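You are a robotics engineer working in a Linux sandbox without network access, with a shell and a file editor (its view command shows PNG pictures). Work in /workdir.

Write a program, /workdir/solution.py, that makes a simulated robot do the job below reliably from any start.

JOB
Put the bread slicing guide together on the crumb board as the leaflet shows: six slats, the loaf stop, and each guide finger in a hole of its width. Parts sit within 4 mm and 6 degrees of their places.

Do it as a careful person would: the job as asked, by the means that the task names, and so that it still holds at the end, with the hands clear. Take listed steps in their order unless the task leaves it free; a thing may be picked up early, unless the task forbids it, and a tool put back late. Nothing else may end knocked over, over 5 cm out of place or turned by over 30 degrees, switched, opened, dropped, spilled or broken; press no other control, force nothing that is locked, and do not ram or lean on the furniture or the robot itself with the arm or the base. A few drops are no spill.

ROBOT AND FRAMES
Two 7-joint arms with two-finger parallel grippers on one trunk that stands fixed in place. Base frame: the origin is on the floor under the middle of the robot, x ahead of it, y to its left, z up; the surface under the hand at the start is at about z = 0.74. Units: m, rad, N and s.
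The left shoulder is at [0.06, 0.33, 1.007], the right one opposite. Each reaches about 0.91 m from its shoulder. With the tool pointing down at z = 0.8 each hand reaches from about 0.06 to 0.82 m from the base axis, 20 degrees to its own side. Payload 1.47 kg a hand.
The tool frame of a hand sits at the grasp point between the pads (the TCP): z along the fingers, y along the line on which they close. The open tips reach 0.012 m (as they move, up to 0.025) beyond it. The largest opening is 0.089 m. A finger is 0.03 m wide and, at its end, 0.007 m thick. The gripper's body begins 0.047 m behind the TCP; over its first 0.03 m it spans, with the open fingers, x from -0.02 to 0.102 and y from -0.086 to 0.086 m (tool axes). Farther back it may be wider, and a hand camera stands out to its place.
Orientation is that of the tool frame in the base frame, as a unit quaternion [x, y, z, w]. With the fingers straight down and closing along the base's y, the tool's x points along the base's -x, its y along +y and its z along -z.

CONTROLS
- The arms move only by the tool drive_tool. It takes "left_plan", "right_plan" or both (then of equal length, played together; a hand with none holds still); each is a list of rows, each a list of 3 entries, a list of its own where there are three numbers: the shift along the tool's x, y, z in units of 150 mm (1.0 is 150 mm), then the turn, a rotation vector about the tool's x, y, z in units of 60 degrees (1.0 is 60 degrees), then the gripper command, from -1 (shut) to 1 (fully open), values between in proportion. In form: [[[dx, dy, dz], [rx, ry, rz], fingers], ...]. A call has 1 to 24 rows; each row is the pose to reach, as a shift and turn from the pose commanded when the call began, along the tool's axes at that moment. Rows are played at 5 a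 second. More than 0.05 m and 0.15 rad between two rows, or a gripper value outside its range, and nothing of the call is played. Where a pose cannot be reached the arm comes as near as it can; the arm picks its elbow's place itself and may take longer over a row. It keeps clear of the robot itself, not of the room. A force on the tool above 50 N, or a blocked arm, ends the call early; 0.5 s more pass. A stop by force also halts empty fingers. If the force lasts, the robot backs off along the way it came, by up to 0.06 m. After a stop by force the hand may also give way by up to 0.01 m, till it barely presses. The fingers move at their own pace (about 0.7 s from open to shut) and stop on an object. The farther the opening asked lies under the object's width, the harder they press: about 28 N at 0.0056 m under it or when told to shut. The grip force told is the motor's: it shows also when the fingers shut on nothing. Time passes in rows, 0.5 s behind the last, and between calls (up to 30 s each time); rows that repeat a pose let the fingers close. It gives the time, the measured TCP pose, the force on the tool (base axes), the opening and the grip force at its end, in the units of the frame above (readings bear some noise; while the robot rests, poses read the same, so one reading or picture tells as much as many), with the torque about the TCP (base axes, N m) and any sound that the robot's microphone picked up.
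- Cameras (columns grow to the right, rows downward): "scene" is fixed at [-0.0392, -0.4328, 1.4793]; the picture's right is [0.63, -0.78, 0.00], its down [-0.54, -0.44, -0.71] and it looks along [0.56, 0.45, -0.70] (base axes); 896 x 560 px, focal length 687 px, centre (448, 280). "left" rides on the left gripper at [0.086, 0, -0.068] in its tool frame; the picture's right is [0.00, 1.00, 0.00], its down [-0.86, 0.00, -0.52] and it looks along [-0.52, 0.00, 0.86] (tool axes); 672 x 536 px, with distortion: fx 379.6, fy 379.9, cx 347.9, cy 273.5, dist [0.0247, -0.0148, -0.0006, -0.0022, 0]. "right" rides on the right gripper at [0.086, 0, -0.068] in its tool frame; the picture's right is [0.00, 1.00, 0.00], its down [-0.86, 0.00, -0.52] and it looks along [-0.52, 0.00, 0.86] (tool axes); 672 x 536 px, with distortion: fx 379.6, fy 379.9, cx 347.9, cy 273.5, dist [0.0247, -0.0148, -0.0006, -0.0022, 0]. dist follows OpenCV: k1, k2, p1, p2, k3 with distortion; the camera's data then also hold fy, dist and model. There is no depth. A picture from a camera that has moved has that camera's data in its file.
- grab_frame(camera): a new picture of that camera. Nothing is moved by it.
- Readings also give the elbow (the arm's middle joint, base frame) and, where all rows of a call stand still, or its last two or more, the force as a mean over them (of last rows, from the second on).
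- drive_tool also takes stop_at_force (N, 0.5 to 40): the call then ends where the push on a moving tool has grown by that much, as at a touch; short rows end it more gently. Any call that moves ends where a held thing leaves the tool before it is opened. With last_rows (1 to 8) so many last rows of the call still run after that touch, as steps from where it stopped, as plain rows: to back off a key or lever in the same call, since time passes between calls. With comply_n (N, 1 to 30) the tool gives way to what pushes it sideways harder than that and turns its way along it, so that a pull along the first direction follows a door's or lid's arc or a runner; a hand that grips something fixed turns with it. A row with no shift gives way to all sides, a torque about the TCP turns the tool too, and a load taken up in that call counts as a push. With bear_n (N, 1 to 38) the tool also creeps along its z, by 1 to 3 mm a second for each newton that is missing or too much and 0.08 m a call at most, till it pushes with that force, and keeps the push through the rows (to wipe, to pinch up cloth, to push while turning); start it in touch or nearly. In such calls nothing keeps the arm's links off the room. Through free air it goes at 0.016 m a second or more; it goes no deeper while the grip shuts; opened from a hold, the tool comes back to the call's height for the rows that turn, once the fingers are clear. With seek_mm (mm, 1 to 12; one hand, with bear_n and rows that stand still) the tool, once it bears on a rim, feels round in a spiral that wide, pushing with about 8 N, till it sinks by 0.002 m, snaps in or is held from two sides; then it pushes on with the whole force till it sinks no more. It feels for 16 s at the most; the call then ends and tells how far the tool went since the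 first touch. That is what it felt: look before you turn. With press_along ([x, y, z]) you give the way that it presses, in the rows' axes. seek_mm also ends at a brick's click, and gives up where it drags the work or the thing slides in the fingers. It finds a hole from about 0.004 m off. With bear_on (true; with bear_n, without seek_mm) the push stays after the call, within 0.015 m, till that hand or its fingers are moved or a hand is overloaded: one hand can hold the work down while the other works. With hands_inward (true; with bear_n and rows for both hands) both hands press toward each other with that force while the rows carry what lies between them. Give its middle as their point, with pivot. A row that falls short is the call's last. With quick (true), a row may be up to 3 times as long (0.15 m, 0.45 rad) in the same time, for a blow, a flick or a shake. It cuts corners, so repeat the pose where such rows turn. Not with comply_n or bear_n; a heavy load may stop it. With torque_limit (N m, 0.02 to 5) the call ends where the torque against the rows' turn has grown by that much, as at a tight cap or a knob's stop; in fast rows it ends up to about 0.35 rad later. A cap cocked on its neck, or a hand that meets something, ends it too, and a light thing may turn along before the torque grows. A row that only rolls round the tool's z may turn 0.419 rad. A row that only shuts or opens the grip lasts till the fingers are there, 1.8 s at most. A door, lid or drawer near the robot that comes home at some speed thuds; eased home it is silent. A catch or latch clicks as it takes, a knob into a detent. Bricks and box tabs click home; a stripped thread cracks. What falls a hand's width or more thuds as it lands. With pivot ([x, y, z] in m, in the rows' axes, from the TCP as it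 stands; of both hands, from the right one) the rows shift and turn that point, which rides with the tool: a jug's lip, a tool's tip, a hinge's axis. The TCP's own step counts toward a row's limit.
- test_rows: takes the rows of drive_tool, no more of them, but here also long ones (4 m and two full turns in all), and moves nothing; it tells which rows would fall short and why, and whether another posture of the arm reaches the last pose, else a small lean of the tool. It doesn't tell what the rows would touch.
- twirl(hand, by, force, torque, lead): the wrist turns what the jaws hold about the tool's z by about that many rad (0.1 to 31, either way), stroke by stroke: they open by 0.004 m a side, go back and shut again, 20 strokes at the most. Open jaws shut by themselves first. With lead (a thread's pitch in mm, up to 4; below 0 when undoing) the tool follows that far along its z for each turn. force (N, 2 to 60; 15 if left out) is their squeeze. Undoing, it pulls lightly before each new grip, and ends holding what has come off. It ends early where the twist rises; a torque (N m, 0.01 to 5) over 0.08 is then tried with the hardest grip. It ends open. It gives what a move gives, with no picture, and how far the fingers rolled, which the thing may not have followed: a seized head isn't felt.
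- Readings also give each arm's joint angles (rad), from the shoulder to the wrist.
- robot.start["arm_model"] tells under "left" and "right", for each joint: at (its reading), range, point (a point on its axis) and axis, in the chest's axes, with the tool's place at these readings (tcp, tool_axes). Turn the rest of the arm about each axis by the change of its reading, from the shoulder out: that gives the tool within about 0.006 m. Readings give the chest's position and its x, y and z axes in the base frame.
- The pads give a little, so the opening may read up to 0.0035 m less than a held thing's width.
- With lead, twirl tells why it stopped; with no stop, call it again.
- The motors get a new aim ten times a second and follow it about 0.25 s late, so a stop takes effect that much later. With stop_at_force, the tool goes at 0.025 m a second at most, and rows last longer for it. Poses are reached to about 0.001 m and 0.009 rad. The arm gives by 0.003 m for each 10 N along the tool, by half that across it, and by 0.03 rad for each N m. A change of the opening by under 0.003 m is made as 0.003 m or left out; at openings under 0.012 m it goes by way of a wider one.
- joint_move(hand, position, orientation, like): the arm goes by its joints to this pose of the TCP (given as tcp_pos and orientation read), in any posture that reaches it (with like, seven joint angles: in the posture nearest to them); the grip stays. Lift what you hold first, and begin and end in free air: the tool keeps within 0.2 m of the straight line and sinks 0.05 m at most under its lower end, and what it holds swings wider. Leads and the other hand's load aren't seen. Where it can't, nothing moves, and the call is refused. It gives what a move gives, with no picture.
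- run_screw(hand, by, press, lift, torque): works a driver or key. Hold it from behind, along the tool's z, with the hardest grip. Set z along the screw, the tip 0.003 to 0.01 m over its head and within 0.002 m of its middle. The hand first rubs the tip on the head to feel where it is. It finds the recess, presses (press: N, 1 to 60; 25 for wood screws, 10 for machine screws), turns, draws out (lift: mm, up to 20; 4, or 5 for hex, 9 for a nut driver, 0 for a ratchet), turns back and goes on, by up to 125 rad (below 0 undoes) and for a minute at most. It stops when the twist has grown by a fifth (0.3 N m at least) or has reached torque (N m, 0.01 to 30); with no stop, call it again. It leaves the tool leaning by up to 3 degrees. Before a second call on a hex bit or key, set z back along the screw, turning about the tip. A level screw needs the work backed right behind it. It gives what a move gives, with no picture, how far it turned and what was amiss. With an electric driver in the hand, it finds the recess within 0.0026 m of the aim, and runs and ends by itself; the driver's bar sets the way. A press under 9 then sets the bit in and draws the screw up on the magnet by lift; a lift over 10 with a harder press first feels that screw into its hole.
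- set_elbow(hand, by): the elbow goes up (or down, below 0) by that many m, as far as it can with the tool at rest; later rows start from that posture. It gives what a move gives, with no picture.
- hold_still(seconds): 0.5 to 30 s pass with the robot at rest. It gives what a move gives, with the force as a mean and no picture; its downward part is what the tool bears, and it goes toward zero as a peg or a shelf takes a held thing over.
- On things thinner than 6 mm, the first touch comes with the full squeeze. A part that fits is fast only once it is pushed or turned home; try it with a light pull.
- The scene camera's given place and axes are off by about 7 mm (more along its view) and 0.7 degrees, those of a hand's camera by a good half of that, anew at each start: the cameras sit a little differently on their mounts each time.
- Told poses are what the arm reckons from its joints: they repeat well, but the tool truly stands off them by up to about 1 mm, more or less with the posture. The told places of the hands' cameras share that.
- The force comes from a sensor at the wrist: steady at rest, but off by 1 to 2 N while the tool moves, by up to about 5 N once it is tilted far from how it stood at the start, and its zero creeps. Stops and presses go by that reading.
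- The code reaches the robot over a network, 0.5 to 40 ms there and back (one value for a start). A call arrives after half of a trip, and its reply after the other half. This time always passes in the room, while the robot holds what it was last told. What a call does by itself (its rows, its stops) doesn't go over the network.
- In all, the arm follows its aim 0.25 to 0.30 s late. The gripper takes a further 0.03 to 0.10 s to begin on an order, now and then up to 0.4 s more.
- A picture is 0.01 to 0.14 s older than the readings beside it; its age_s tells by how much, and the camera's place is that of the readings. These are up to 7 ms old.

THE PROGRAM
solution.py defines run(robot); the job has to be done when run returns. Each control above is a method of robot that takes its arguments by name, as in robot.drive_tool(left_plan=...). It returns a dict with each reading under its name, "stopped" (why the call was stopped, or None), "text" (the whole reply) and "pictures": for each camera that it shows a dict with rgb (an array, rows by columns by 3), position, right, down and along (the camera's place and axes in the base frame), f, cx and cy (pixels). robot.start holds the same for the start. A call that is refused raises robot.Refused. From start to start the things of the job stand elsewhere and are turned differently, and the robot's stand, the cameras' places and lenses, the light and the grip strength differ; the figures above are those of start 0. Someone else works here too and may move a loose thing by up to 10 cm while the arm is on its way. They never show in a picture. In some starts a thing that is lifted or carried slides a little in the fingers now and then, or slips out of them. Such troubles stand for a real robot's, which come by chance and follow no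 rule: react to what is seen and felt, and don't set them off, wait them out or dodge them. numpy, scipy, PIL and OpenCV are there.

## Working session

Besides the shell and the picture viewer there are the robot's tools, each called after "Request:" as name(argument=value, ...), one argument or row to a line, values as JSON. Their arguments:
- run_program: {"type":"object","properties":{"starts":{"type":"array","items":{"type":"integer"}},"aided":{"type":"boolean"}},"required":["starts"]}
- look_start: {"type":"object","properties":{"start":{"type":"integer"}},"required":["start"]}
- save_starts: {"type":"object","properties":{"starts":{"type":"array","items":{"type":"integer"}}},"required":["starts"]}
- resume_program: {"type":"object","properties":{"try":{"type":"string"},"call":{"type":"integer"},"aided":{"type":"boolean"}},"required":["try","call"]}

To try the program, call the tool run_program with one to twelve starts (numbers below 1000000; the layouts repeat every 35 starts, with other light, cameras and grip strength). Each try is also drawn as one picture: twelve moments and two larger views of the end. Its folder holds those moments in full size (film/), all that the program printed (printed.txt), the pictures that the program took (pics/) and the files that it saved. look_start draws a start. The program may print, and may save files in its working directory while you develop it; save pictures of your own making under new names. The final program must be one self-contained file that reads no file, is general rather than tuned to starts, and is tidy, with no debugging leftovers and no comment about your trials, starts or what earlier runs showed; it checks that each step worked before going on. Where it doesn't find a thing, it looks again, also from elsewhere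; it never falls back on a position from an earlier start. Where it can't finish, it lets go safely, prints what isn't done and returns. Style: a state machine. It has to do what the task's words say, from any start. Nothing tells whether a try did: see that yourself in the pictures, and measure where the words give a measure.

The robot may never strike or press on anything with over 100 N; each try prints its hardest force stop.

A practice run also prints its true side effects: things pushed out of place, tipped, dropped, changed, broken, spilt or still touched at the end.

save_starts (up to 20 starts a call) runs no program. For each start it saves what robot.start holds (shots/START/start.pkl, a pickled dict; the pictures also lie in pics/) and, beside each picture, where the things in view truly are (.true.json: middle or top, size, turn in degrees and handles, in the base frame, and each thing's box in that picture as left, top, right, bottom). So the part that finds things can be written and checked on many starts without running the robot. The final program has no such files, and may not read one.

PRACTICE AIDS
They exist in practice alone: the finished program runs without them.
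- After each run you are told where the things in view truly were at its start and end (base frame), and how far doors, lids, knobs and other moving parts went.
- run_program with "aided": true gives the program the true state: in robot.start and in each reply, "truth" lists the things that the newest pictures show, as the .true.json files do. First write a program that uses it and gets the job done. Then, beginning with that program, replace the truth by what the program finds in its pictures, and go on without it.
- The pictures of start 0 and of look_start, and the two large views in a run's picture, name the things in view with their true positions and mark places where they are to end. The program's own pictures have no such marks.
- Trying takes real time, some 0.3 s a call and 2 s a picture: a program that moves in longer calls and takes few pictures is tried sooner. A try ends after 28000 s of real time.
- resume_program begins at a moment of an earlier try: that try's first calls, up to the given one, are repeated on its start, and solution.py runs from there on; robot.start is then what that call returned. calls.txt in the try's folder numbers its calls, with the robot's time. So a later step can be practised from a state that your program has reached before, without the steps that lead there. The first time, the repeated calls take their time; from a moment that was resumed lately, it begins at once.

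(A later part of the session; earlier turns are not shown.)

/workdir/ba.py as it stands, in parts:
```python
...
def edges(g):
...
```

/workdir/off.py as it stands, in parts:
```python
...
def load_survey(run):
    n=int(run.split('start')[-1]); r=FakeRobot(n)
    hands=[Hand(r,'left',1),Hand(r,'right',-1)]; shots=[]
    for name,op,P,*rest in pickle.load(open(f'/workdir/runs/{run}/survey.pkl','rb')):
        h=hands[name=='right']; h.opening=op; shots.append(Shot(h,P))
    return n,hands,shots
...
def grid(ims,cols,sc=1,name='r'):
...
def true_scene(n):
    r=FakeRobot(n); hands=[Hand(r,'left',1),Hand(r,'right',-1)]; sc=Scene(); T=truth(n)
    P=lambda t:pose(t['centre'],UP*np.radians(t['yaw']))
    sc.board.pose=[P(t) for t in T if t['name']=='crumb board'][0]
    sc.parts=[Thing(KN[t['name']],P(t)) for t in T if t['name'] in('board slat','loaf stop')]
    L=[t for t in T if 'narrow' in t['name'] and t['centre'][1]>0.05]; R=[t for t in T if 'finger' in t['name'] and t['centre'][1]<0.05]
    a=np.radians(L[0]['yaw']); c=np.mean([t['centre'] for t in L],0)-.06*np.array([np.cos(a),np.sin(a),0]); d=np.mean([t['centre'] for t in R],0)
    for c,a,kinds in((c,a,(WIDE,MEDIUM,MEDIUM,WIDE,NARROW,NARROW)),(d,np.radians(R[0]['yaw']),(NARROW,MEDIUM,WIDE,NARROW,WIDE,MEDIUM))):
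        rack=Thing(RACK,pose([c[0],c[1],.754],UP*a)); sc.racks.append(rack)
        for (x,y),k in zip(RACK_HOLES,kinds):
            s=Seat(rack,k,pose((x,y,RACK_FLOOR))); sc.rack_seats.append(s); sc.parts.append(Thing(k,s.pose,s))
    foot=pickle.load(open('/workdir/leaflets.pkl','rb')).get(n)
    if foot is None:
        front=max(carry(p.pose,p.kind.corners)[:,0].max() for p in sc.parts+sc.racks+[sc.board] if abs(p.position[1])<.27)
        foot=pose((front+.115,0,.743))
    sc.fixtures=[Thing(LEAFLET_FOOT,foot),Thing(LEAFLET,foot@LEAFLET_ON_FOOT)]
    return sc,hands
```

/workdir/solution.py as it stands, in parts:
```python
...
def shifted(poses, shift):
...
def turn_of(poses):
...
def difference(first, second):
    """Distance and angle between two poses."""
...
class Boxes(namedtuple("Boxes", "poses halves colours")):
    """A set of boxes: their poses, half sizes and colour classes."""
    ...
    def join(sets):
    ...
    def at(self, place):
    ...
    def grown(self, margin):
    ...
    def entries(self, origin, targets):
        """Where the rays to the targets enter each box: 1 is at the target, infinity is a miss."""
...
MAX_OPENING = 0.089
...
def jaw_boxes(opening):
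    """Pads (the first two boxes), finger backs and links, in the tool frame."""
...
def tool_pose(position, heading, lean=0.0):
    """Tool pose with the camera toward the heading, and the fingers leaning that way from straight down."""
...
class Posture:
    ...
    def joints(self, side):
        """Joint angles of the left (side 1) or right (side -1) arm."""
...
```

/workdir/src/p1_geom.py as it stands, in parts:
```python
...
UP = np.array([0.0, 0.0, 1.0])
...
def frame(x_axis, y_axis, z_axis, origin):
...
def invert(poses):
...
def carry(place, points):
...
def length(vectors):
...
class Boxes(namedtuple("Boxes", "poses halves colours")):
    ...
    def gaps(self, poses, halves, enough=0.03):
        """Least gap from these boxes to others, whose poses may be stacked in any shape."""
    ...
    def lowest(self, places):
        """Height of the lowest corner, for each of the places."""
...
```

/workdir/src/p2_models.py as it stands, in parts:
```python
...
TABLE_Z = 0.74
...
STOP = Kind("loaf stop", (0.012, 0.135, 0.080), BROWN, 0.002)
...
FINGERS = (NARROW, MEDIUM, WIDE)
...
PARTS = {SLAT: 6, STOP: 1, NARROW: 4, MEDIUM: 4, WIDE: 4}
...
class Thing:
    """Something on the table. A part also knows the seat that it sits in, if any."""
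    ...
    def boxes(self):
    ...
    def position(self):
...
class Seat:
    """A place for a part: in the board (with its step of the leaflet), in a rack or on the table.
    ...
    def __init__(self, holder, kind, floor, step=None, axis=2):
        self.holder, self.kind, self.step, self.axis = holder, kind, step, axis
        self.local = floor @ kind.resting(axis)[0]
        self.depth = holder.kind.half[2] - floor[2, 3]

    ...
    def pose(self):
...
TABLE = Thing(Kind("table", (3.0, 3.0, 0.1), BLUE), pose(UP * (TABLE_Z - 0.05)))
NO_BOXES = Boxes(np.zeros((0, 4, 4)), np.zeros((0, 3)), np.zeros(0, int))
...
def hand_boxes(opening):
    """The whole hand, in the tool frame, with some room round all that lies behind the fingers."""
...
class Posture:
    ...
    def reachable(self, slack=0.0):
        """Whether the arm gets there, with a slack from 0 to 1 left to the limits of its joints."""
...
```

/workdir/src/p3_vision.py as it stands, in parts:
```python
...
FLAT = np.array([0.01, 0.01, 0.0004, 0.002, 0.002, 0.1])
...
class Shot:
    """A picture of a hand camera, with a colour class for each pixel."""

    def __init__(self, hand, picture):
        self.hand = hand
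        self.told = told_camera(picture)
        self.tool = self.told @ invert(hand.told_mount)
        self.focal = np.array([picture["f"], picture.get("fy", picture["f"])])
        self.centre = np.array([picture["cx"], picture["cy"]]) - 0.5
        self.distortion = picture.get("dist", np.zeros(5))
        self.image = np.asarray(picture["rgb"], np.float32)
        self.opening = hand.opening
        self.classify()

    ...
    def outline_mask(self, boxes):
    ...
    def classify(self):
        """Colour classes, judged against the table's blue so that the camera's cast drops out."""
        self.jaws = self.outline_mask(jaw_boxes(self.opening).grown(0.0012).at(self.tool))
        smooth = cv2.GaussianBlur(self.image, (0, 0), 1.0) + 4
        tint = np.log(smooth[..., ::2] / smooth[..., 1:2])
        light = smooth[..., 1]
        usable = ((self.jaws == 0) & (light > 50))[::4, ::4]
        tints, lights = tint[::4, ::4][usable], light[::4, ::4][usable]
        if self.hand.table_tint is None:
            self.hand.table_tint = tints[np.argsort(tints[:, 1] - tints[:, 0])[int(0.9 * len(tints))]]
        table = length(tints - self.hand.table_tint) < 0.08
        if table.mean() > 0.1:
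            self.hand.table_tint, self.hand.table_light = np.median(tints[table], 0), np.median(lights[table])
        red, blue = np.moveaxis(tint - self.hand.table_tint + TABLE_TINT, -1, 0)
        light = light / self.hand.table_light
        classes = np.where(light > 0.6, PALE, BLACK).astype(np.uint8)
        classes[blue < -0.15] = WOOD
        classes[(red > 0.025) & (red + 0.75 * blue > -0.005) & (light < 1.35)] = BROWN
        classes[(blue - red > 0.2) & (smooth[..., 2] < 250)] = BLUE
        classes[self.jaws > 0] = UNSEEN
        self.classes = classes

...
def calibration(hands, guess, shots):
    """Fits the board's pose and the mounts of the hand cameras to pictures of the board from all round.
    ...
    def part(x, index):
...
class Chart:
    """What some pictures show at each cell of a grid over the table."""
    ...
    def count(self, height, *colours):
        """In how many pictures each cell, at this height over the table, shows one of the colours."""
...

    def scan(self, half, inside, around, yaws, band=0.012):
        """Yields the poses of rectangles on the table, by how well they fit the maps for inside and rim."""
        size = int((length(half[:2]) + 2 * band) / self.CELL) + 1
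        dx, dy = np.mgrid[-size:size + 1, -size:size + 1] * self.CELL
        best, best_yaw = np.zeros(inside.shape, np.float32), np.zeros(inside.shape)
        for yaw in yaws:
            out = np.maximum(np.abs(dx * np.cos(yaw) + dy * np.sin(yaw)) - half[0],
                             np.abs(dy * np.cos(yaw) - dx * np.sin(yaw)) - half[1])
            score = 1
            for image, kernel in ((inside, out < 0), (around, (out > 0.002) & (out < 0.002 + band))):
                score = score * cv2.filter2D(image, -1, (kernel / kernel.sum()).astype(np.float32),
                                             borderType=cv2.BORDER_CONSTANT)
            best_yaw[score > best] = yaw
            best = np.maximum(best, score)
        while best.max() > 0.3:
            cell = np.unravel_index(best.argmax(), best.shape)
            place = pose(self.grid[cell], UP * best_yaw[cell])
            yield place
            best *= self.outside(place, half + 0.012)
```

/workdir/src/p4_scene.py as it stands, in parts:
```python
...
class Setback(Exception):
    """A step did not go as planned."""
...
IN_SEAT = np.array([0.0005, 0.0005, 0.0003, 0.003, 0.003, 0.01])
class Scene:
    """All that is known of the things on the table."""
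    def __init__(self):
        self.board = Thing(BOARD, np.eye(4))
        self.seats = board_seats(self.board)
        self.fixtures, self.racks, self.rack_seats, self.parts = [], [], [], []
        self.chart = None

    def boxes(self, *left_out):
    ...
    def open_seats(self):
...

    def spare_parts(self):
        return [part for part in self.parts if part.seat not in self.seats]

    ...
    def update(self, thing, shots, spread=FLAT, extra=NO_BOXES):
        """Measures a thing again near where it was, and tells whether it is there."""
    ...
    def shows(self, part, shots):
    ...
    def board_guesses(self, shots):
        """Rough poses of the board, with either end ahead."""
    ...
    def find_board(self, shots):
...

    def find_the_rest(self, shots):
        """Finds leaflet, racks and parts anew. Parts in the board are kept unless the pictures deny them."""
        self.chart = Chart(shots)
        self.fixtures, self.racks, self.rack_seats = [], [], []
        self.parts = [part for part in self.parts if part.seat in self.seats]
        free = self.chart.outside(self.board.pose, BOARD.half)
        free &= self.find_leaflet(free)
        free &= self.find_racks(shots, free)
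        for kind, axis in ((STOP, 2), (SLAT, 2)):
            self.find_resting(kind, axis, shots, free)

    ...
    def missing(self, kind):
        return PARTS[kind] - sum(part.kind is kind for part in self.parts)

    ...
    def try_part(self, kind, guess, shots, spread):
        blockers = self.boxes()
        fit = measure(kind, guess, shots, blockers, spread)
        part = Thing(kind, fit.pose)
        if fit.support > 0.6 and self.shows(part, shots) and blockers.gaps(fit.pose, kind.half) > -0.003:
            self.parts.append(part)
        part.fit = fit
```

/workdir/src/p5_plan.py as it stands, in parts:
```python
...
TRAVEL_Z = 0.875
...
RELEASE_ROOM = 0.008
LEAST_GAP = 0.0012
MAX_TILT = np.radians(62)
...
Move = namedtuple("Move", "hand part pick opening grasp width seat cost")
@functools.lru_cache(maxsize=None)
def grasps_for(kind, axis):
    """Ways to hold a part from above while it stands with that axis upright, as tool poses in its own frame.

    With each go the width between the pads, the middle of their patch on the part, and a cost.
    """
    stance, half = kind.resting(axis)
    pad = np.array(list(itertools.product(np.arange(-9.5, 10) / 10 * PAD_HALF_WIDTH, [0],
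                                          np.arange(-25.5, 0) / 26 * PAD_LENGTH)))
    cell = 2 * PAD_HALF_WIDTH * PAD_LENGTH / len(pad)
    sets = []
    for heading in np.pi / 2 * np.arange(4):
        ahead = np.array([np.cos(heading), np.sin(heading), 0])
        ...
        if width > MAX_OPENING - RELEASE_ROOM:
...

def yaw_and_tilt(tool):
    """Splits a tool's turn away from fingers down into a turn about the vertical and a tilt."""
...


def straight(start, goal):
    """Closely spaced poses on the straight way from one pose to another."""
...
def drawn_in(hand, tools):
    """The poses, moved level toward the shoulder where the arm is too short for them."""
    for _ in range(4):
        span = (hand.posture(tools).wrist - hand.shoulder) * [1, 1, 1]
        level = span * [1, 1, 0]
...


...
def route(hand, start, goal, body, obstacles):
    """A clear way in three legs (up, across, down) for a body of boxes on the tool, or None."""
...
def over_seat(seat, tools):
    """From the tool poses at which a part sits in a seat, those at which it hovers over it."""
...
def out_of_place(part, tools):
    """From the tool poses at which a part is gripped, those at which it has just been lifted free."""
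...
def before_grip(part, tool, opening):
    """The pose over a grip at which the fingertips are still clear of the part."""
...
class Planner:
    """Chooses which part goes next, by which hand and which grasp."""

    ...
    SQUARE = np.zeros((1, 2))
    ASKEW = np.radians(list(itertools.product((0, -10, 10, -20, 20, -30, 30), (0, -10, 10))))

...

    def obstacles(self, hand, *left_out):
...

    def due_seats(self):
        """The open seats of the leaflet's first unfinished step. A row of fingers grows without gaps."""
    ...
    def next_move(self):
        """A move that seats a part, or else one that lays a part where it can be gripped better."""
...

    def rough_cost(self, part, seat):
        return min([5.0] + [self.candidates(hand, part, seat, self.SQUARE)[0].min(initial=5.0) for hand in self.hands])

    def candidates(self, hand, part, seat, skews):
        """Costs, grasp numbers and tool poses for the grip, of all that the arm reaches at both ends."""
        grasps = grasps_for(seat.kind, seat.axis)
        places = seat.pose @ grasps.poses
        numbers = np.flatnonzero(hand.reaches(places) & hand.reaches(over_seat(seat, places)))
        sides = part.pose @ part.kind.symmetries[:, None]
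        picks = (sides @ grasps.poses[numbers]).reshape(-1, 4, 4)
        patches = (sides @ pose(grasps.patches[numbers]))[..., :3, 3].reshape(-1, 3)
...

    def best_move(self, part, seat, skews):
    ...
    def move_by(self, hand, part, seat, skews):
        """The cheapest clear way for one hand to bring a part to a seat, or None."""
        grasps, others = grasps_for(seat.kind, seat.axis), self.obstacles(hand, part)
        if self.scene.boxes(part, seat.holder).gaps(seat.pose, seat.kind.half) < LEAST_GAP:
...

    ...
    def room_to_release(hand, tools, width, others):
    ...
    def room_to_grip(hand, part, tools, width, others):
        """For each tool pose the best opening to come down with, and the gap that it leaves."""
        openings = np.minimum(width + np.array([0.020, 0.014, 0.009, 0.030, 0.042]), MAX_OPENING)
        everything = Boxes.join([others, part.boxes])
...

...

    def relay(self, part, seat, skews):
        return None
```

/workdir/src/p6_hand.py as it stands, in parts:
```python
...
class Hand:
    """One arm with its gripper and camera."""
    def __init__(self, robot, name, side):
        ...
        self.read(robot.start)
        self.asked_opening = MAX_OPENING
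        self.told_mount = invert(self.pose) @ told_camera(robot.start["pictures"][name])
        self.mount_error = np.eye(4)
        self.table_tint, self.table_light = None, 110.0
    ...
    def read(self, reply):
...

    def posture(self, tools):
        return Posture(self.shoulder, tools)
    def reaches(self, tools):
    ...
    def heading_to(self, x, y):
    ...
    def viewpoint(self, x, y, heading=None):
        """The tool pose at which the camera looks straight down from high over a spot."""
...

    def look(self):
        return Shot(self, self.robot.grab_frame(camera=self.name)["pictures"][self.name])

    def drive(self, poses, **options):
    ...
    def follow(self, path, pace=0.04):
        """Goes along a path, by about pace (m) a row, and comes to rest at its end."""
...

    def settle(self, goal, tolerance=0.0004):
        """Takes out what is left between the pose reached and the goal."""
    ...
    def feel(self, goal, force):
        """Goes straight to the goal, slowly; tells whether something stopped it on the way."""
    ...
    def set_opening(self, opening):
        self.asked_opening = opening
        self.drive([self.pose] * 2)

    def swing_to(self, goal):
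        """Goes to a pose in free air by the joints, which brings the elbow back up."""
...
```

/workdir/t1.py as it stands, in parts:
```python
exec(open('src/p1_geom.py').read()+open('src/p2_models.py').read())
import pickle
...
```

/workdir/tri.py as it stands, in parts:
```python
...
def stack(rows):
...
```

```bash
cd /workdir && ls src
git add -A src *.py *.md >/dev/null 2>&1; git -c user.name=a -c user.email=a@a commit -qm "scene and planner" ; (timeout 550 python t10.py $(seq 2 4) $(seq 7 19) > /tmp/a.txt &  timeout 550 python t10.py $(seq 20 34) > /tmp/b.txt; wait); cat /tmp/a.txt /tmp/b.txt | grep -v '^slat'
```

```text
exp_survey.py
p1_geom.py
p2_models.py
p3_vision.py
p4_scene.py
p5_plan.py
p6_hand.py
2 11s sL0 sL10 sL10 sR10 sL10 sR10 lL10 wR0 wL0 mL0 mL0 nL0 nL0 wR0 wL0 mR0 mR0 nR0 nR0
3 15s sL0 sL10 sR10 sR10 sL10 sL10 lL10 mL0 mL0 wL0 wR0 nL0 nL0 wR0 wL0 mR0 mR0 nR0 nR0
4 13s sL0 sL10 sL10 sL0 sL10 sL10 lL0 wR0 wR0 mR0 mR0 nR0 nR0 wL0 wL0 mL0 mL0 nL0 nL0
7 11s sL0 sL10 sL10 sL10 sL10 sR10 lL20 wR0 wR0 mR0 mR0 nR0 nR0 wL0 mL0 wL0 mL0 nL0 nL10
8 16s sL0 sL10 sL10 sR10 sL10 sL10 lL0 wL0 wL0 mL0 mL0 nL0 nL0 wR0 wR0 mR0 mR0 nR0 nR0
9 7s sL0 sL10 sL10 sR10 sL10 FAIL [('slat', 2)][array([ 0.789, -0.272])]
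10 13s sL0 sL10 sL10 sL10 sR10 sL10 lL0 wL0 wL0 mL0 mL0 nL0 nL0 wR0 wR0 mR0 mR0 nR0 nR0
11 12s sL0 sL10 sL10 sR10 sR10 sL30*20 lL50 wR10 wR20 mR40 mL20 nL20 nL10 wL0 wL0 mL0 FAIL [('medium guide finger', 5)][array([ 0.768, -0.418])]
12 12s sL0 sL10 sL10 sR10 sL10 sL10 lL0 wL0 wL0 mL0 mL0 nL0 nL0 wR0 wR0 mR0 mR0 nR0 nR0
13 12s sL0 sL10 sR10 sL10 sR10 sL10 lL10 wL0 mL0 mL0 wL0 nL0 nL0 wR0 wR0 mR0 mR0 nR0 nR10
14 11s sL0 sL10 sL10 sL10 sL10 sR40*10 lL0 wL0 mL0 wL10 mL20 nL0 nL0 wR0 wR0 mR0 mR10 nR0 nR10
15 11s sR0 sL0 sL10 sR10 sL10 sL10 lR30 wL0 mL0 wL0 mL0 nL0 nL0 wR0 wR0 mR0 mR0 nR0 nR0
16 11s sL0 sL10 sR10 sR10 sR40 sL20*10 lR20 wR0 wR0 mR0 mR0 nR0 nR0 wL0 wL0 mL0 mL0 nL0 nL0
17 17s sL0 sL10 sL10 sR10 sL10 sR10 lL0 wR0 wR0 mR0 mR0 nL0 nL0 wL0 wL0 mL0 mL0 nR0 nL0
18 13s sL0 sL10 sL10 sR10 sL10 sL10 lL0*10 wR0 wR0 mR0 mR0 nR0 nR0 wL0 wL0 mL0 mL0 nL0 nL0
19 13s sL0 sL10 sR10 sL10 sR10 sL10 lL60 mL0 mL20 wL30 wR10 nL10 nL0 wL0 wR0 mR0 mR0 nR0 nR0
20 15s sL0 sL10 sL10 sR10 sL10 sR20*10 lL20 wL0 mL0 mL0 wL0 nL0 nL0 wR0 wR0 mR0 mR0 nR0 nR0
21 13s sL0 sL10 sL10 sR10 sL10 sR10 lR20 mL0 nL0 mL0 wL0 wR0 nL0 wR0 mR0 mR0 nR0 nR0 wL0
22 14s sL0 sL10 sL10 sR10 sL10 sR50 lR0 wR0 wR0 mL0 mL0 nL0 nL0 wL0 wL0 mR0 mR0 nR0 nR0
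23 14s sL0 sR10 sL10 sL40 sL10 sL10 lR0 wL0 wL0 mL0 mL0 nL0 nL0 wR0 wR0 mR0 mR0 nR0 nR0
24 16s sL0 sL10 sL10 sL10 sR10 sL10 lL0 wR0 wR0 mR0 mR0 nR0 nL0 wL0 wL0 mL0 mL0 nL0 nL0
25 11s sL0 sL10 sL10 sL10 sR10 sL10 lR30 wR0 wR0 mR0 mR0 nR0 nR0 wL0 wL0 mL0 mL0 nL0 nL0
26 13s sR0 sL10 sR0 sL10 sR10 sL20 lL20*10 wL0 mL0 mR0 wL0 nL0 nR0 wR0 wR0 mR0 mL0 nR0 nL0
27 11s sL10 sR0 sL10 sL10 sR10 sR10 lL60*10 wL0 wR0 mL0 mL0 nL0 nL10 wL0 wR0 FAIL [('medium guide finger', 5)][array([ 0.785, -0.163]), array([ 0.787, -0.283])]
28 13s sR0 sL10 sR10 sL10 sL10 sL50 lR10 wR0 wR0 mL0 mL0 nL0 nL0 wL0 wL0 mR0 mR10 nR0 nR0
29 12s sL0 sL10 sR10 sL10 sR10 sR20 lL50 wR0 wR0 mL0 mR0 nR0 nL0 wL0 mR0 FAIL [('medium guide finger', 5), ('wide guide finger', 5)][array([0.8  , 0.266]), array([0.786, 0.207])]
30 11s sL0 sL10 sL0 sL10 sR10 sL10 lL0 wL0 wL0 mL0 mL0 nL0 nL0 wR0 wR0 mL30 FAIL [('medium guide finger', 5)][array([ 0.759, -0.192])]
31 14s sL0 sL10 sL10 sR10 sR10 sL10 lR0 wL0 wL0 mL0 mL0 nL0 nL0 wR0 wR0 mR0 mR0 nR0 nR0
32 14s sR0 sL10 sL10 sR10 sR10 sL10 lR0 wL0 wL0 mL0 mL0 nL0 nL0 wR0 wR0 mR0 mR0 nR0 nR0
33 10s sR0 sR40 sL0 sL10 sL10 sR10 lL20 wL0 wR0 mL0 mR0 nL0 nR0 wR0 mR0 FAIL [('medium guide finger', 5), ('wide guide finger', 5)][array([0.766, 0.421]), array([0.773, 0.361])]
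34 12s sR0 sL10 sL10 sR10 sL10 sR10 lR10 wL0 wL0 mL0 mL0 nL0 nL0 wR0 wR0 mR0 mR0 nR0 nR0bash: git: command not found
```

```bash
cd /workdir && mkdir -p bak && cp -r src bak/src_0145 && python - <<'EOF'
s=open('src/p5_plan.py').read()
s=s.replace('''def grasps_for(kind, axis):
    """Ways to hold a part from above while it stands with that axis upright, as tool poses in its own frame.

    With each go the width between the pads, the middle of their patch on the part, and a cost.
    """''','''def grasps_for(kind, axis, in_row):
    """Ways to hold a part from above while it stands with that axis upright, as tool poses in its own frame.

    With each go the width between the pads, the middle of their patch on the part, and a cost.
    In a row of fingers the jaws have room only across the row.
    """''')
s=s.replace("for heading in np.pi / 2 * np.arange(4):","for heading in np.pi / 2 * np.arange(0, 4, 2 if in_row else 1):")
s=s.replace('''def yaw_and_tilt(''','''def grasps_at(seat):
    return grasps_for(seat.kind, seat.axis, seat.step is not None and seat.kind in FINGERS)


def yaw_and_tilt(''')
s=s.replace("grasps_for(seat.kind, seat.axis)\n","grasps_at(seat)\n").replace("grasps, others = grasps_for(seat.kind, seat.axis), ","grasps, others = grasps_at(seat), ")
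s=s.replace("(0, -10, 10, -20, 20, -30, 30), (0, -10, 10)","(0, -10, 10, -20, 20, -30, 30, -40, 40, -50, 50), (0, -10, 10)")
s=s.replace("np.array([0.020, 0.014, 0.009, 0.030, 0.042])","np.array([0.020, 0.014, 0.009, 0.030, 0.042, 0.060])")
s=s.replace("span = (hand.posture(tools).wrist - hand.shoulder) * [1, 1, 1]","span = hand.posture(tools).wrist - hand.shoulder")
a=s.index("    def rough_cost("); b=s.index("    def candidates(")
s=s[:a]+'''    def rough_cost(self, part, seat):
        """The cost of bringing a part to a seat, by reach alone; more if that takes a second grip or hand."""
        costs = [5.0]
        for hand in self.hands:
            if hand.reaches(over_seat(seat, seat.pose @ grasps_at(seat).poses)).any():
                regrip = 2.5 + length(part.position - hand.shoulder) if part.position[1] * hand.side > 0 else 5.0
                costs.append(self.candidates(hand, part, seat, self.SQUARE)[0].min(initial=regrip))
        return min(costs)

'''+s[b:]
a=s.index("    def relay(")
s=s[:a]+'''    def relay(self, part, seat, skews):
        """The first of two moves that bring a part to a seat by way of a resting place."""
        parts = self.scene.parts
        for rest in self.resting_places(part):
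            if not any(len(self.candidates(hand, part, rest, skews)[0]) for hand in self.hands):
                continue
            resting = Thing(part.kind, rest.pose, None if rest.holder is TABLE else rest)
            if self.rough_cost(resting, seat) < 2.5:
                first = self.best_move(part, rest, skews)
                self.scene.parts = [resting if other is part else other for other in parts]
                second = first and self.best_move(resting, seat, self.SQUARE)
                self.scene.parts = parts
                if second:
                    return first
        return None

    def resting_places(self, part):
        """Empty holes of the racks that take the part, then clear spots of the table, the nearest first."""
        kind, scene = part.kind, self.scene
        holes = [Seat(hole.holder, kind, hole.floor) for hole in scene.empty_holes()
                 if kind in FINGERS and hole.kind.half[0] >= kind.half[0]]
        others = scene.boxes(part)
        spots = [Seat(TABLE, kind, invert(TABLE.pose) @ pose(spot, UP * yaw), axis=axis)
                 for spot in scene.chart.roomy_spots(0.08) for yaw in np.pi * np.arange(4) / 4
                 for axis in ((2, 1) if kind is STOP else (2,))]
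        spots = [spot for spot in spots if others.gaps(spot.pose, kind.half) > 0.025]

        def distance(place):
            return length(place.pose[:3, 3] - scene.board.position + [0.1, 0, 0]) + 0.2 * (place.axis != 2)

        return sorted(holes, key=distance) + sorted(spots, key=distance)[:120]
'''
open('src/p5_plan.py','w').write(s)
s=open('src/p2_models.py').read()
s=s.replace("self.holder, self.kind, self.step, self.axis = holder, kind, step, axis","self.holder, self.kind, self.floor, self.step, self.axis = holder, kind, floor, step, axis")
open('src/p2_models.py','w').write(s)
s=open('src/p4_scene.py').read()
s=s.replace('''    def spare_parts(self):''','''    def empty_holes(self):
        taken = [part.seat.pose[:2, 3] for part in self.parts if part.seat]
        return [hole for hole in self.rack_seats if all(length(hole.pose[:2, 3] - spot) > 0.01 for spot in taken)]

    def spare_parts(self):''')
open('src/p4_scene.py','w').write(s)
s=open('src/p3_vision.py').read()
s=s.replace('''    def scan(self''','''    def roomy_spots(self, radius):
        """Evenly spread points of the table that lie at least that far from its edges."""
        inner = cv2.distanceTransform(np.pad(self.table, 1).astype(np.uint8), cv2.DIST_L2, 3)[1:-1, 1:-1]
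        return self.grid[::10, ::10][inner[::10, ::10] * self.CELL > radius]

    def scan(self''')
open('src/p3_vision.py','w').write(s)
s=open('off.py').read()
s=s.replace("    return sc,hands\n","""    sc.chart=Chart.__new__(Chart); sc.chart.grid=np.stack(np.meshgrid(Chart.XS,Chart.YS,TABLE_Z,indexing='ij'),-1)[:,:,0]
    x0=min(carry(p.pose,p.kind.corners)[:,0].min() for p in sc.parts+[sc.board])-.02; g=sc.chart.grid
    sc.chart.table=((g[...,0]>x0)&(g[...,0]<x0+.72)&(abs(g[...,1])<.6)).astype(np.float32)
    return sc,hands
""")
open('off.py','w').write(s)
EOF
(timeout 550 python t10.py 6 11 27 30 > /tmp/a.txt &  timeout 550 python t10.py 9 29 33 > /tmp/b.txt; wait); cat /tmp/a.txt /tmp/b.txt | grep -v '^slat'
```

```text
Traceback (most recent call last):
Traceback (most recent call last):
  File "/workdir/t10.py", line 3, in <module>
    for k in PARTS: print(k.name,len(grasps_for(k,2).poses),end='; ')
                                     ~~~~~~~~~~^^^^^
TypeError: grasps_for() missing 1 required positional argument: 'in_row'
  File "/workdir/t10.py", line 3, in <module>
    for k in PARTS: print(k.name,len(grasps_for(k,2).poses),end='; ')
                                     ~~~~~~~~~~^^^^^
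TypeError: grasps_for() missing 1 required positional argument: 'in_row'
```

```bash
cd /workdir && sed -i '/grasps_for(k,2)/d;/^print(time.time()-t)/d' t10.py && (timeout 550 python t10.py 6 11 27 30 > /tmp/a.txt &  timeout 550 python t10.py 9 29 33 > /tmp/b.txt; wait); cat /tmp/a.txt /tmp/b.txt
```

```text
6 8s sR0 sL10 sR10 sL10 sR20*50 sL50*40 lR40 wL0 wL0 mL0 mL0 nL0 nL0 wR0 wR0 mR0 mR0 nR0 nR0
11 10s sL0 sL10 sL10 sR10 sR10 sL30*20 lL50 wR10 wR20 mR40 mL20 nL20 nL20 wL0 wL0 mL0 mR20(relay) mL0 nR0 nR10
27 13s sL10 sR0 sL10 sL10 sR10 sR10 lL60*10 wL0 wR0 mL0 mL0 nL0 nL10 wL0 wR0 mR10(relay) mR0 mR10(relay) mR10 nR10 nR20
30 11s sL0 sL10 sL0 sL10 sR10 sL10 lL0 wL0 wL0 mL0 mL0 nL0 nL0 wR0 wR0 mL30 mR10(relay) mL30 nR0 nR0
9 143s sL0 sL10 sL10 sR10 sL10 sR0*50(relay) sL10 lL0 wL0 wL0 mL0 mL0 nL0 nL0 wR0 wR0 mR0 mR0 nR0 nR0
29 11s sL0 sL10 sR10 sL10 sR10 sR20 lL50 wR0 wR0 mL0 mR0 nR0 nL0 wL0 mR0 wL10(relay) wL0 mL10(relay) mL0 nR0 nL10
33 10s sR0 sR40 sL0 sL10 sL10 sR10 lL20 wL0 wR0 mL0 mR0 nL0 nR0 wR0 mR0 mL20(relay) mR0 nR0 nL10 wL20(relay) wR0
```

```bash
cd /workdir && python - <<'EOF'
s=open('src/p6_hand.py').read()
s=s.replace('''        self.asked_opening = MAX_OPENING
''','''        self.asked_opening = MAX_OPENING
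        self.load = None
''')
s=s.replace('''    def posture(self, tools):''','''    def body(self):
        """Boxes of the hand and of what it holds, in the tool frame."""
        return Boxes.join([hand_boxes(self.opening), self.load.boxes if self.load else NO_BOXES])

    def posture(self, tools):''')
s=s.replace('''    def look(self):
        return Shot(self, self.robot.grab_frame(camera=self.name)["pictures"][self.name])
''','''    def look(self, past_load=True):
        """A new picture, in which the jaws count as unseen, and with past_load also what they hold."""
        hidden = [jaw_boxes(self.opening).grown(0.0012)]
        if past_load and self.load:
            hidden.append(self.load.boxes.grown(0.003))
        return Shot(self, self.robot.grab_frame(camera=self.name)["pictures"][self.name], Boxes.join(hidden))
''')
s=s.replace('''    def settle(self''','''    def travel(self, goal, obstacles):
        """Goes up, across and down to the goal, clear of the obstacles."""
        legs = route(self, self.pose, goal, self.body(), obstacles)
        if not legs:
            raise Setback(f"no clear way was found for the {self.name} hand")
        for leg, pace in zip(legs, (0.025, 0.04, 0.025)):
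            distance, angle = difference(leg[0], leg[-1])
            if distance > 0.002 or angle > 0.02:
                self.follow(leg, pace)

    def settle(self''')
open('src/p6_hand.py','w').write(s)

s=open('src/p3_vision.py').read()
s=s.replace("def __init__(self, hand, picture):\n        self.hand = hand\n","def __init__(self, hand, picture, hidden):\n        self.hand, self.hidden = hand, hidden\n")
s=s.replace("        self.opening = hand.opening\n","")
s=s.replace("self.jaws = self.outline_mask(jaw_boxes(self.opening).grown(0.0012).at(self.tool))","self.mask = self.outline_mask(self.hidden.at(self.tool))")
s=s.replace("self.jaws","self.mask")
s=s.replace('''    """A picture of a hand camera, with a colour class for each pixel."""''','''    """A picture of a hand camera, with a colour class for each pixel. Boxes on the tool hide a part of it."""''')
open('src/p3_vision.py','w').write(s)

s=open('off.py').read()
s=s.replace("shots.append(Shot(h,P))","shots.append(Shot(h,P,jaw_boxes(op).grown(.0012)))")
open('off.py','w').write(s)

s=open('src/p5_plan.py').read()
s=s.replace('''    def relay(self''','''    def placement(self, hand, part, wanted):
        """A move for a part that is in the hand already: to the wanted seat, another due one or a resting place."""
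        others = self.obstacles(hand, part)
        seats = [seat for seat in [wanted] + self.due_seats() if seat and seat.kind is part.kind]
        for seat in itertools.chain(seats, self.resting_places(part)):
            if self.scene.boxes(part, seat.holder).gaps(seat.pose, seat.kind.half) < LEAST_GAP:
                continue
            grasps = part.kind.symmetries @ invert(hand.load.pose)
            tools = seat.pose @ grasps
            good = ((tools[:, 2, 2] < -np.cos(MAX_TILT + 0.2)) & hand.posture(tools).reachable()
                    & (self.room_to_release(hand, tools, hand.opening, others) > 0.0002))
            for grasp in sorted(grasps[good], key=lambda grasp: difference(hand.pose, seat.pose @ grasp)[1]):
                if route(hand, hand.pose, over_seat(seat, seat.pose @ grasp), hand.body(), others):
                    return Move(hand, part, None, None, grasp, hand.opening, seat, 0.0)
        raise Setback(f"no place was found for the {part.kind.name} in the {hand.name} hand")

    def relay(self''')
open('src/p5_plan.py','w').write(s)
EOF
cat > src/p7_job.py <<'EOF'


# ---------------------------------------------------------------- the job

SURVEY_SPOTS = ((0.50, 0.45), (0.76, 0.42), (0.70, 0.10), (0.48, 0.10))
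MAX_SETBACKS = 8
TOUCH, PUSH = 5.0, 7.0
IN_HAND = np.array([0.001, 0.0005, 0.001, 0.005, 0.012, 0.005])
SLID_IN_HAND = np.array([0.006, 0.0005, 0.006, 0.005, 0.1, 0.005])


class Job:
    """The state machine. Each state is a method that does one step, checks it and returns the next state."""

    def __init__(self, robot):
        self.robot = robot
        self.hands = [Hand(robot, "left", 1), Hand(robot, "right", -1)]
        self.scene = Scene()
        self.planner = Planner(self.scene, self.hands)
        self.move, self.shots = None, []
        self.calibrated = False
        self.surveys = self.setbacks = self.jams = 0

    def run(self):
        state = self.start
        while state:
            try:
                state = state()
            except (Setback, self.robot.Refused) as trouble:
                print(f"{state.__name__}: {trouble}")
                self.setbacks += 1
                state = self.recover if self.setbacks <= MAX_SETBACKS else self.give_up

    # ---- finding things

    def start(self):
        for hand in self.hands:
            hand.swing_to(hand.home)
        return self.survey

    def survey(self):
        """Takes pictures of the whole table, each time from somewhat different places."""
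        aside = 0.04 * min(self.surveys, 1) * np.array([np.cos(2.4 * self.surveys), np.sin(2.4 * self.surveys)])
        self.surveys += 1
        self.shots = []
        for hand in self.hands:
            for x, y in SURVEY_SPOTS + aside:
                hand.follow(drawn_in(hand, straight(hand.pose, hand.viewpoint(x, y * hand.side))))
                self.shots.append(hand.look())
            hand.follow(straight(hand.pose, hand.home))
        return self.locate if self.calibrated else self.calibrate

    def calibrate(self):
        """Looks closely at the board from all round, to learn how the cameras sit on the hands."""
        guesses = self.scene.board_guesses(self.shots)
        middle = guesses[0][:3, 3]
        for hand in self.hands:
            for turn, lean in ((-1.9, 0), (0, 0.35), (1.9, 0)):
                hand.travel(hand.view_of(middle, 0.255, turn, lean), TABLE.boxes)
                self.shots.append(hand.look())
            hand.travel(hand.home, TABLE.boxes)
        fit, errors = max((calibration(self.hands, guess, self.shots) for guess in guesses),
                          key=lambda result: result[0].support)
        if fit.support < 0.8:
            raise Setback("the pictures of the board do not agree")
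        for hand, error in zip(self.hands, errors):
            hand.mount_error = error
        for shot in self.shots:
            shot.classify()
        self.calibrated = True
        return self.locate

    def locate(self):
        held = [hand.load.kind for hand in self.hands if hand.load]
        self.scene.find_board(self.shots)
        self.scene.find_the_rest(self.shots, held)
        missing = [kind.name for kind in PARTS if self.scene.missing(kind)]
        if missing:
            raise Setback("not found: " + ", ".join(missing))
        return self.choose

    # ---- bringing a part to its seat

    def choose(self):
        self.jams = 0
        if self.move and self.move.hand.load:
            self.move = self.planner.placement(self.move.hand, self.move.part, None)
            return self.carry
        if not self.scene.open_seats():
            return self.inspect
        self.move = self.planner.next_move()
        for hand in self.hands:
            if hand is not self.move.hand or hand.twisted():
                self.send_home(hand)
        return self.approach

    def approach(self):
        """Goes over the part, and makes sure on the way down that it still lies there."""
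        hand, part = self.move.hand, self.move.part
        over = before_grip(part, part.pose @ self.move.pick, self.move.opening)
        high = drawn_in(hand, shifted(over, UP * max(TRAVEL_Z - hand_boxes(MAX_OPENING).lowest(over), 0)))
        hand.travel(high, self.planner.obstacles(hand))
        hand.set_opening(MAX_OPENING)
        self.confirm(part, hand.look())
        hand.set_opening(self.move.opening)
        hand.follow(drawn_in(hand, straight(hand.pose, before_grip(part, part.pose @ self.move.pick, self.move.opening))),
                    pace=0.025)
        return self.grip

    def confirm(self, part, shot):
        rack = part.seat.holder if part.seat else None
        if rack:
            self.scene.update(rack, [shot])
        if not (self.scene.update(part, [shot], IN_SEAT if rack else FLAT) and self.scene.shows(part, [shot])):
            raise Setback(f"the {part.kind.name} is not where it was")

    def grip(self):
        hand, part, move = self.move.hand, self.move.part, self.move
        pick = part.pose @ move.pick
        hand.settle(before_grip(part, pick, move.opening))
        if hand.feel(pick, TOUCH):
            part.failures += 1
            raise Setback(f"the hand met something on its way to the {part.kind.name}")
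        hand.settle(pick)
        hand.set_opening(0)
        if not -0.004 < hand.opening - move.width < 0.003:
            part.failures += 1
            raise Setback(f"the jaws did not close on the {part.kind.name}")
        hand.load = Thing(part.kind, invert(move.grasp))
        lifted = out_of_place(part, hand.pose)
        self.scene.parts.remove(part)
        if hand.feel(lifted, 12):
            raise Setback(f"the {part.kind.name} did not come free: {hand.stopped}")
        return self.carry

    def carry(self):
        """Brings the part close to its seat, and measures there how it lies in the hand."""
        hand, seat = self.move.hand, self.move.seat
        for view in self.load_views():
            hand.travel(view, self.planner.obstacles(hand))
            self.check_hold()
            shot = hand.look(past_load=False)
            if self.measure_load(shot):
                self.find_holder(shot)
                self.move = self.planner.placement(hand, self.move.part, seat)
                hand.load.pose = invert(self.move.grasp)
                return self.align if self.move.seat is seat else self.carry
        raise Setback(f"the {hand.load.kind.name} cannot be made out in the hand")

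    def load_views(self):
        """Poses near the seat, first those at which the held part stands out best from what lies behind it."""
        hand, kind = self.move.hand, self.move.part.kind
        hover = over_seat(self.move.seat, self.move.seat.pose @ invert(hand.load.pose))
        high = shifted(hover, UP * max(TRAVEL_Z - hand.body().lowest(hover), 0))
        views = drawn_in(hand, high @ pose(np.outer((0, 0.05, -0.05, 0.1, -0.1), (0, 1, 0))))
        boxes = self.scene.boxes()
        alike = Boxes(*(field[boxes.colours == kind.colour] for field in boxes)).grown(0.004)

        def blur(view):
            outline = carry(view @ hand.load.pose, kind.corners)
            hits = alike.entries((view @ hand.told_mount)[:3, 3], outline)
            return np.isfinite(hits).any(1).mean() + 3 * length(view[:3, 3] - high[:3, 3])

        return sorted(views[hand.posture(views).reachable()], key=blur)

    def check_hold(self):
        if self.move.hand.opening < self.move.width - 0.005:
            raise Setback(f"the {self.move.part.kind.name} has left the hand")

    def measure_load(self, shot):
        load = self.move.hand.load
        for spread, reaches in ((IN_HAND, (4, 3, 2)), (SLID_IN_HAND, (24, 12, 6, 3, 2))):
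            fit = measure(load.kind, shot.tool @ load.pose, [shot], self.scene.boxes(), spread, reaches, shot.tool)
            if fit.support > 0.8:
                load.pose = invert(shot.tool) @ fit.pose
                return True
        return False

    def find_holder(self, shot):
        holder, hand = self.move.seat.holder, self.move.hand
        if holder is not TABLE and not self.scene.update(holder, [shot], extra=hand.load.boxes.at(shot.tool)):
            raise Setback(f"the {holder.kind.name} is not where it was")

    def align(self):
        """Holds the part just over its seat, by a picture taken from right there."""
        hand, seat, grasp = self.move.hand, self.move.seat, self.move.grasp
        hand.travel(over_seat(seat, seat.pose @ grasp), self.planner.obstacles(hand))
        self.find_holder(hand.look())
        hand.settle(over_seat(seat, seat.pose @ grasp))
        self.check_hold()
        return self.insert

    def insert(self):
        """Lowers the part till it bears, and checks that it does so on the floor of its seat."""
        hand, seat = self.move.hand, self.move.seat
        seated = seat.pose @ self.move.grasp
        hand.feel(shifted(seated, -UP * 0.004), PUSH)
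        self.check_hold()
        if hand.pose[2, 3] - seated[2, 3] < 0.004:
            return self.release
        hand.follow(straight(hand.pose, over_seat(seat, seated)), pace=0.02)
        self.jams += 1
        if self.jams > 3:
            raise Setback(f"the {seat.kind.name} does not go into its seat")
        return self.carry

    def release(self):
        """Lets go, draws back, and checks in a picture that the part has stayed."""
        hand, part, seat = self.move.hand, self.move.part, self.move.seat
        hand.set_opening(self.move.width + RELEASE_ROOM)
        hand.load = None
        part.pose, part.seat = seat.pose, None if seat.holder is TABLE else seat
        self.scene.parts.append(part)
        hand.rise()
        if not self.scene.shows(part, [hand.look()]):
            raise Setback(f"the {part.kind.name} has not stayed where it was put")
        if seat.step:
            self.setbacks = 0
        return self.choose

    # ---- ending, and coping with setbacks

    def send_home(self, hand):
        if difference(hand.pose, hand.home)[0] > 0.01:
            hand.travel(hand.home, self.planner.obstacles(hand))
        if not hand.load and hand.twisted():
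            hand.swing_to(hand.home)

    def inspect(self):
        for hand in self.hands:
            self.send_home(hand)
        print("The slicing guide is put together.")
        return None

    def recover(self):
        """Gets the hands clear, to look at everything anew."""
        for hand in self.hands:
            if hand.load and hand.opening < self.move.width - 0.005:
                hand.load = None
            if not hand.load and hand.asked_opening == 0:
                hand.set_opening(hand.opening + RELEASE_ROOM)
            hand.rise()
            hand.travel(hand.home, TABLE.boxes)
            if not hand.load:
                hand.set_opening(MAX_OPENING)
                hand.swing_to(hand.home)
        return self.survey

    def give_up(self):
        print("Not done: " + ", ".join(f"{seat.kind.name} (step {seat.step})" for seat in self.scene.open_seats()))
        return None


def run(robot):
    Job(robot).run()
EOF
python - <<'EOF'
s=open('/workdir/src/p6_hand.py').read()
s=s.replace('''    def look(self''','''    def view_of(self, point, height, turn, lean):
        """The tool pose at which the camera looks at a point from a height, turned away from the arm's own heading."""
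        tool = tool_pose((0, 0, 0), self.heading_to(*point[:2]) + turn, lean)
        camera = tool @ self.told_mount
        return drawn_in(self, shifted(tool, point + camera[:3, 2] * height / camera[2, 2] - camera[:3, 3]))

    def twisted(self):
        """Whether the joints have wandered from the posture with the elbow up."""
        return np.abs(self.joints - self.posture(self.pose).joints(self.side)).max() > 0.6

    def look(self''')
s=s.replace('''    def settle(self''','''    def rise(self):
        """Goes straight up, over all that stands on the table."""
        lift = TRAVEL_Z - self.body().lowest(self.pose)
        if lift > 0.002:
            self.follow(drawn_in(self, straight(self.pose, shifted(self.pose, UP * lift))), pace=0.025)

    def settle(self''')
s=s.replace('''        self.asked_opening = opening
        self.drive([self.pose] * 2)''','''        if opening != self.asked_opening:
            self.asked_opening = opening
            self.drive([self.pose] * 2)''')
open('/workdir/src/p6_hand.py','w').write(s)
s=open('/workdir/src/p4_scene.py').read()
s=s.replace("def find_the_rest(self, shots):","def find_the_rest(self, shots, held):")
s=s.replace("        self.chart = Chart(shots)\n        self.fixtures","        self.chart, self.held = Chart(shots), held\n        self.fixtures")
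s=s.replace("        self.chart = None\n","        self.chart, self.held = None, []\n")
s=s.replace("return PARTS[kind] - sum(part.kind is kind for part in self.parts)","return PARTS[kind] - sum(part.kind is kind for part in self.parts) - self.held.count(kind)")
s=s.replace("        part.fit = fit\n","")
open('/workdir/src/p4_scene.py','w').write(s)
EOF
cat > src/dev.py <<'EOF'


# ================================================================ development hooks (left out of the final build)
import pickle as _pk, time as _tm, copy as _cp, traceback as _tb
np.set_printoptions(precision=2, suppress=True, linewidth=200)
_D = dict(n=0, log=open('dev.txt', 'w'), truth=None, t=0, pics=[], job=None, state='', pic=None)
def _log(*a):
    print('[%d %.0fs]' % (_D['n'], _D['t']), *a, file=_D['log'], flush=True)
class _Robot:
    def __init__(s, r): s.r, s.start, s.Refused = r, r.start, r.Refused
    def __getattr__(s, name):
        def call(**k):
            _D['n'] += 1
            R = getattr(s.r, name)(**k); _D['t'] = R.get('time', _D['t'])
            if R.get('truth'): _D['truth'] = R['truth']
            if R.get('stopped'): _log('  stopped:', R['stopped'][:150])
            if 'heard' in R.get('text', '') or 'sound' in R.get('text', ''): _log('  text:', [l for l in R['text'].split('\n') if 'heard' in l or 'sound' in l])
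            if name != 'grab_frame': _D['last'] = R
            return R
        return call
def _vec(T): return np.r_[T[:3, 3] * 1e3, np.degrees(turn_of(T))]
def _snap(job):
    sc = job.scene
    return [(t.kind.name, t.pose.copy(), None if t.seat is None else t.seat.step or 0) for t in [sc.board] + sc.fixtures + sc.racks + sc.parts]
_look = Hand.look
def _look2(self, *a, **k):
    s = _look(self, *a, **k); j = _D['job']
    _D['pics'].append(dict(n=_D['n'], hand=self.name, state=_D['state'], opening=self.opening, hidden=tuple(s.hidden), mount_error=self.mount_error, told_mount=self.told_mount,
                           load=self.load and (self.load.kind.name, self.load.pose.copy()), scene=_snap(j), truth=_D['truth'], tint=self.table_tint, light=self.table_light,
                           part=j.move and (j.move.part.kind.name, j.move.part.pose.copy())))
    _pk.dump(_D['pics'], open('pics.pkl', 'wb')); return s
Hand.look = _look2
_measure = measure
def measure(kind, guess, shots, *a, **k):
    f = _measure(kind, guess, shots, *a, **k)
    if _D['state'] not in ('locate', 'calibrate'): _log('  measure', kind.name, _vec(invert(guess) @ f.pose), 'support %.2f of %d' % (f.support, f.count))
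    return f
def _wrap(name):
    f = getattr(Job, name)
    def g(self):
        _D['state'] = name; _D['job'] = self; t = _tm.process_time()
        try: r = f(self)
        except Exception as e:
            _log(name, 'RAISED', repr(e)); raise
        m = self.move; x = ''
        if name == 'choose' and m and r.__name__ != 'inspect':
            T = m.seat.pose @ m.grasp
            x = '%s %s at %s -> step %s %s lean %.0f cost %.2f open %s grasp %s' % (m.hand.name, m.part.kind.name, m.part.position.round(3).tolist(), m.seat.step, m.seat.local[:2, 3] * 1e3, np.degrees(np.arccos(-T[2, 2].clip(-1, 1))), m.cost, m.opening, m.grasp[:3, 3] * 1e3)
            if m.pick is not None: x += ' skew %.0f' % np.degrees(min(difference(m.pick, s @ m.grasp)[1] for s in m.part.kind.symmetries))
        if name == 'grip': x = 'width %.1f' % (m.hand.opening * 1e3) + ' joints off ' + str(m.hand.joints - m.hand.posture(m.hand.pose).joints(m.hand.side))
        if name == 'locate': x = 'board ' + str(_vec(self.scene.board.pose)) + ' parts %d' % len(self.scene.parts)
        _log(name, '(%.1f)' % (_tm.process_time() - t), x); return r
    g.__name__ = name; setattr(Job, name, g)
for _n in 'start survey calibrate locate choose approach grip carry align insert release inspect recover give_up'.split(): _wrap(_n)
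_feel = Hand.feel
def _feel2(self, goal, force):
    r = _feel(self, goal, force); L = _D['last']
    if _D['state'] == 'insert' or r: _log('  feel: off goal', (self.pose - goal)[:3, 3] * 1e3, 'force', np.array(L[self.name + '_force']), 'width %.1f' % (self.opening * 1e3))
    return r
Hand.feel = _feel2
def run(robot):
    try: Job(_Robot(robot)).run()
    except Exception:
        _log(_tb.format_exc()); raise
EOF
cat > build.sh <<'EOF'
#!/bin/bash
# build.sh [final | extra dev file]
cd /workdir
if [ "$1" = final ]; then cat src/p[0-9]*.py > solution.py; else cat src/p[0-9]*.py src/dev.py $1 > solution.py; fi
python -c "import ast;ast.parse(open('solution.py').read())" && wc -l solution.py
EOF
chmod +x build.sh; ./build.sh
```

```text
1557 solution.py
```

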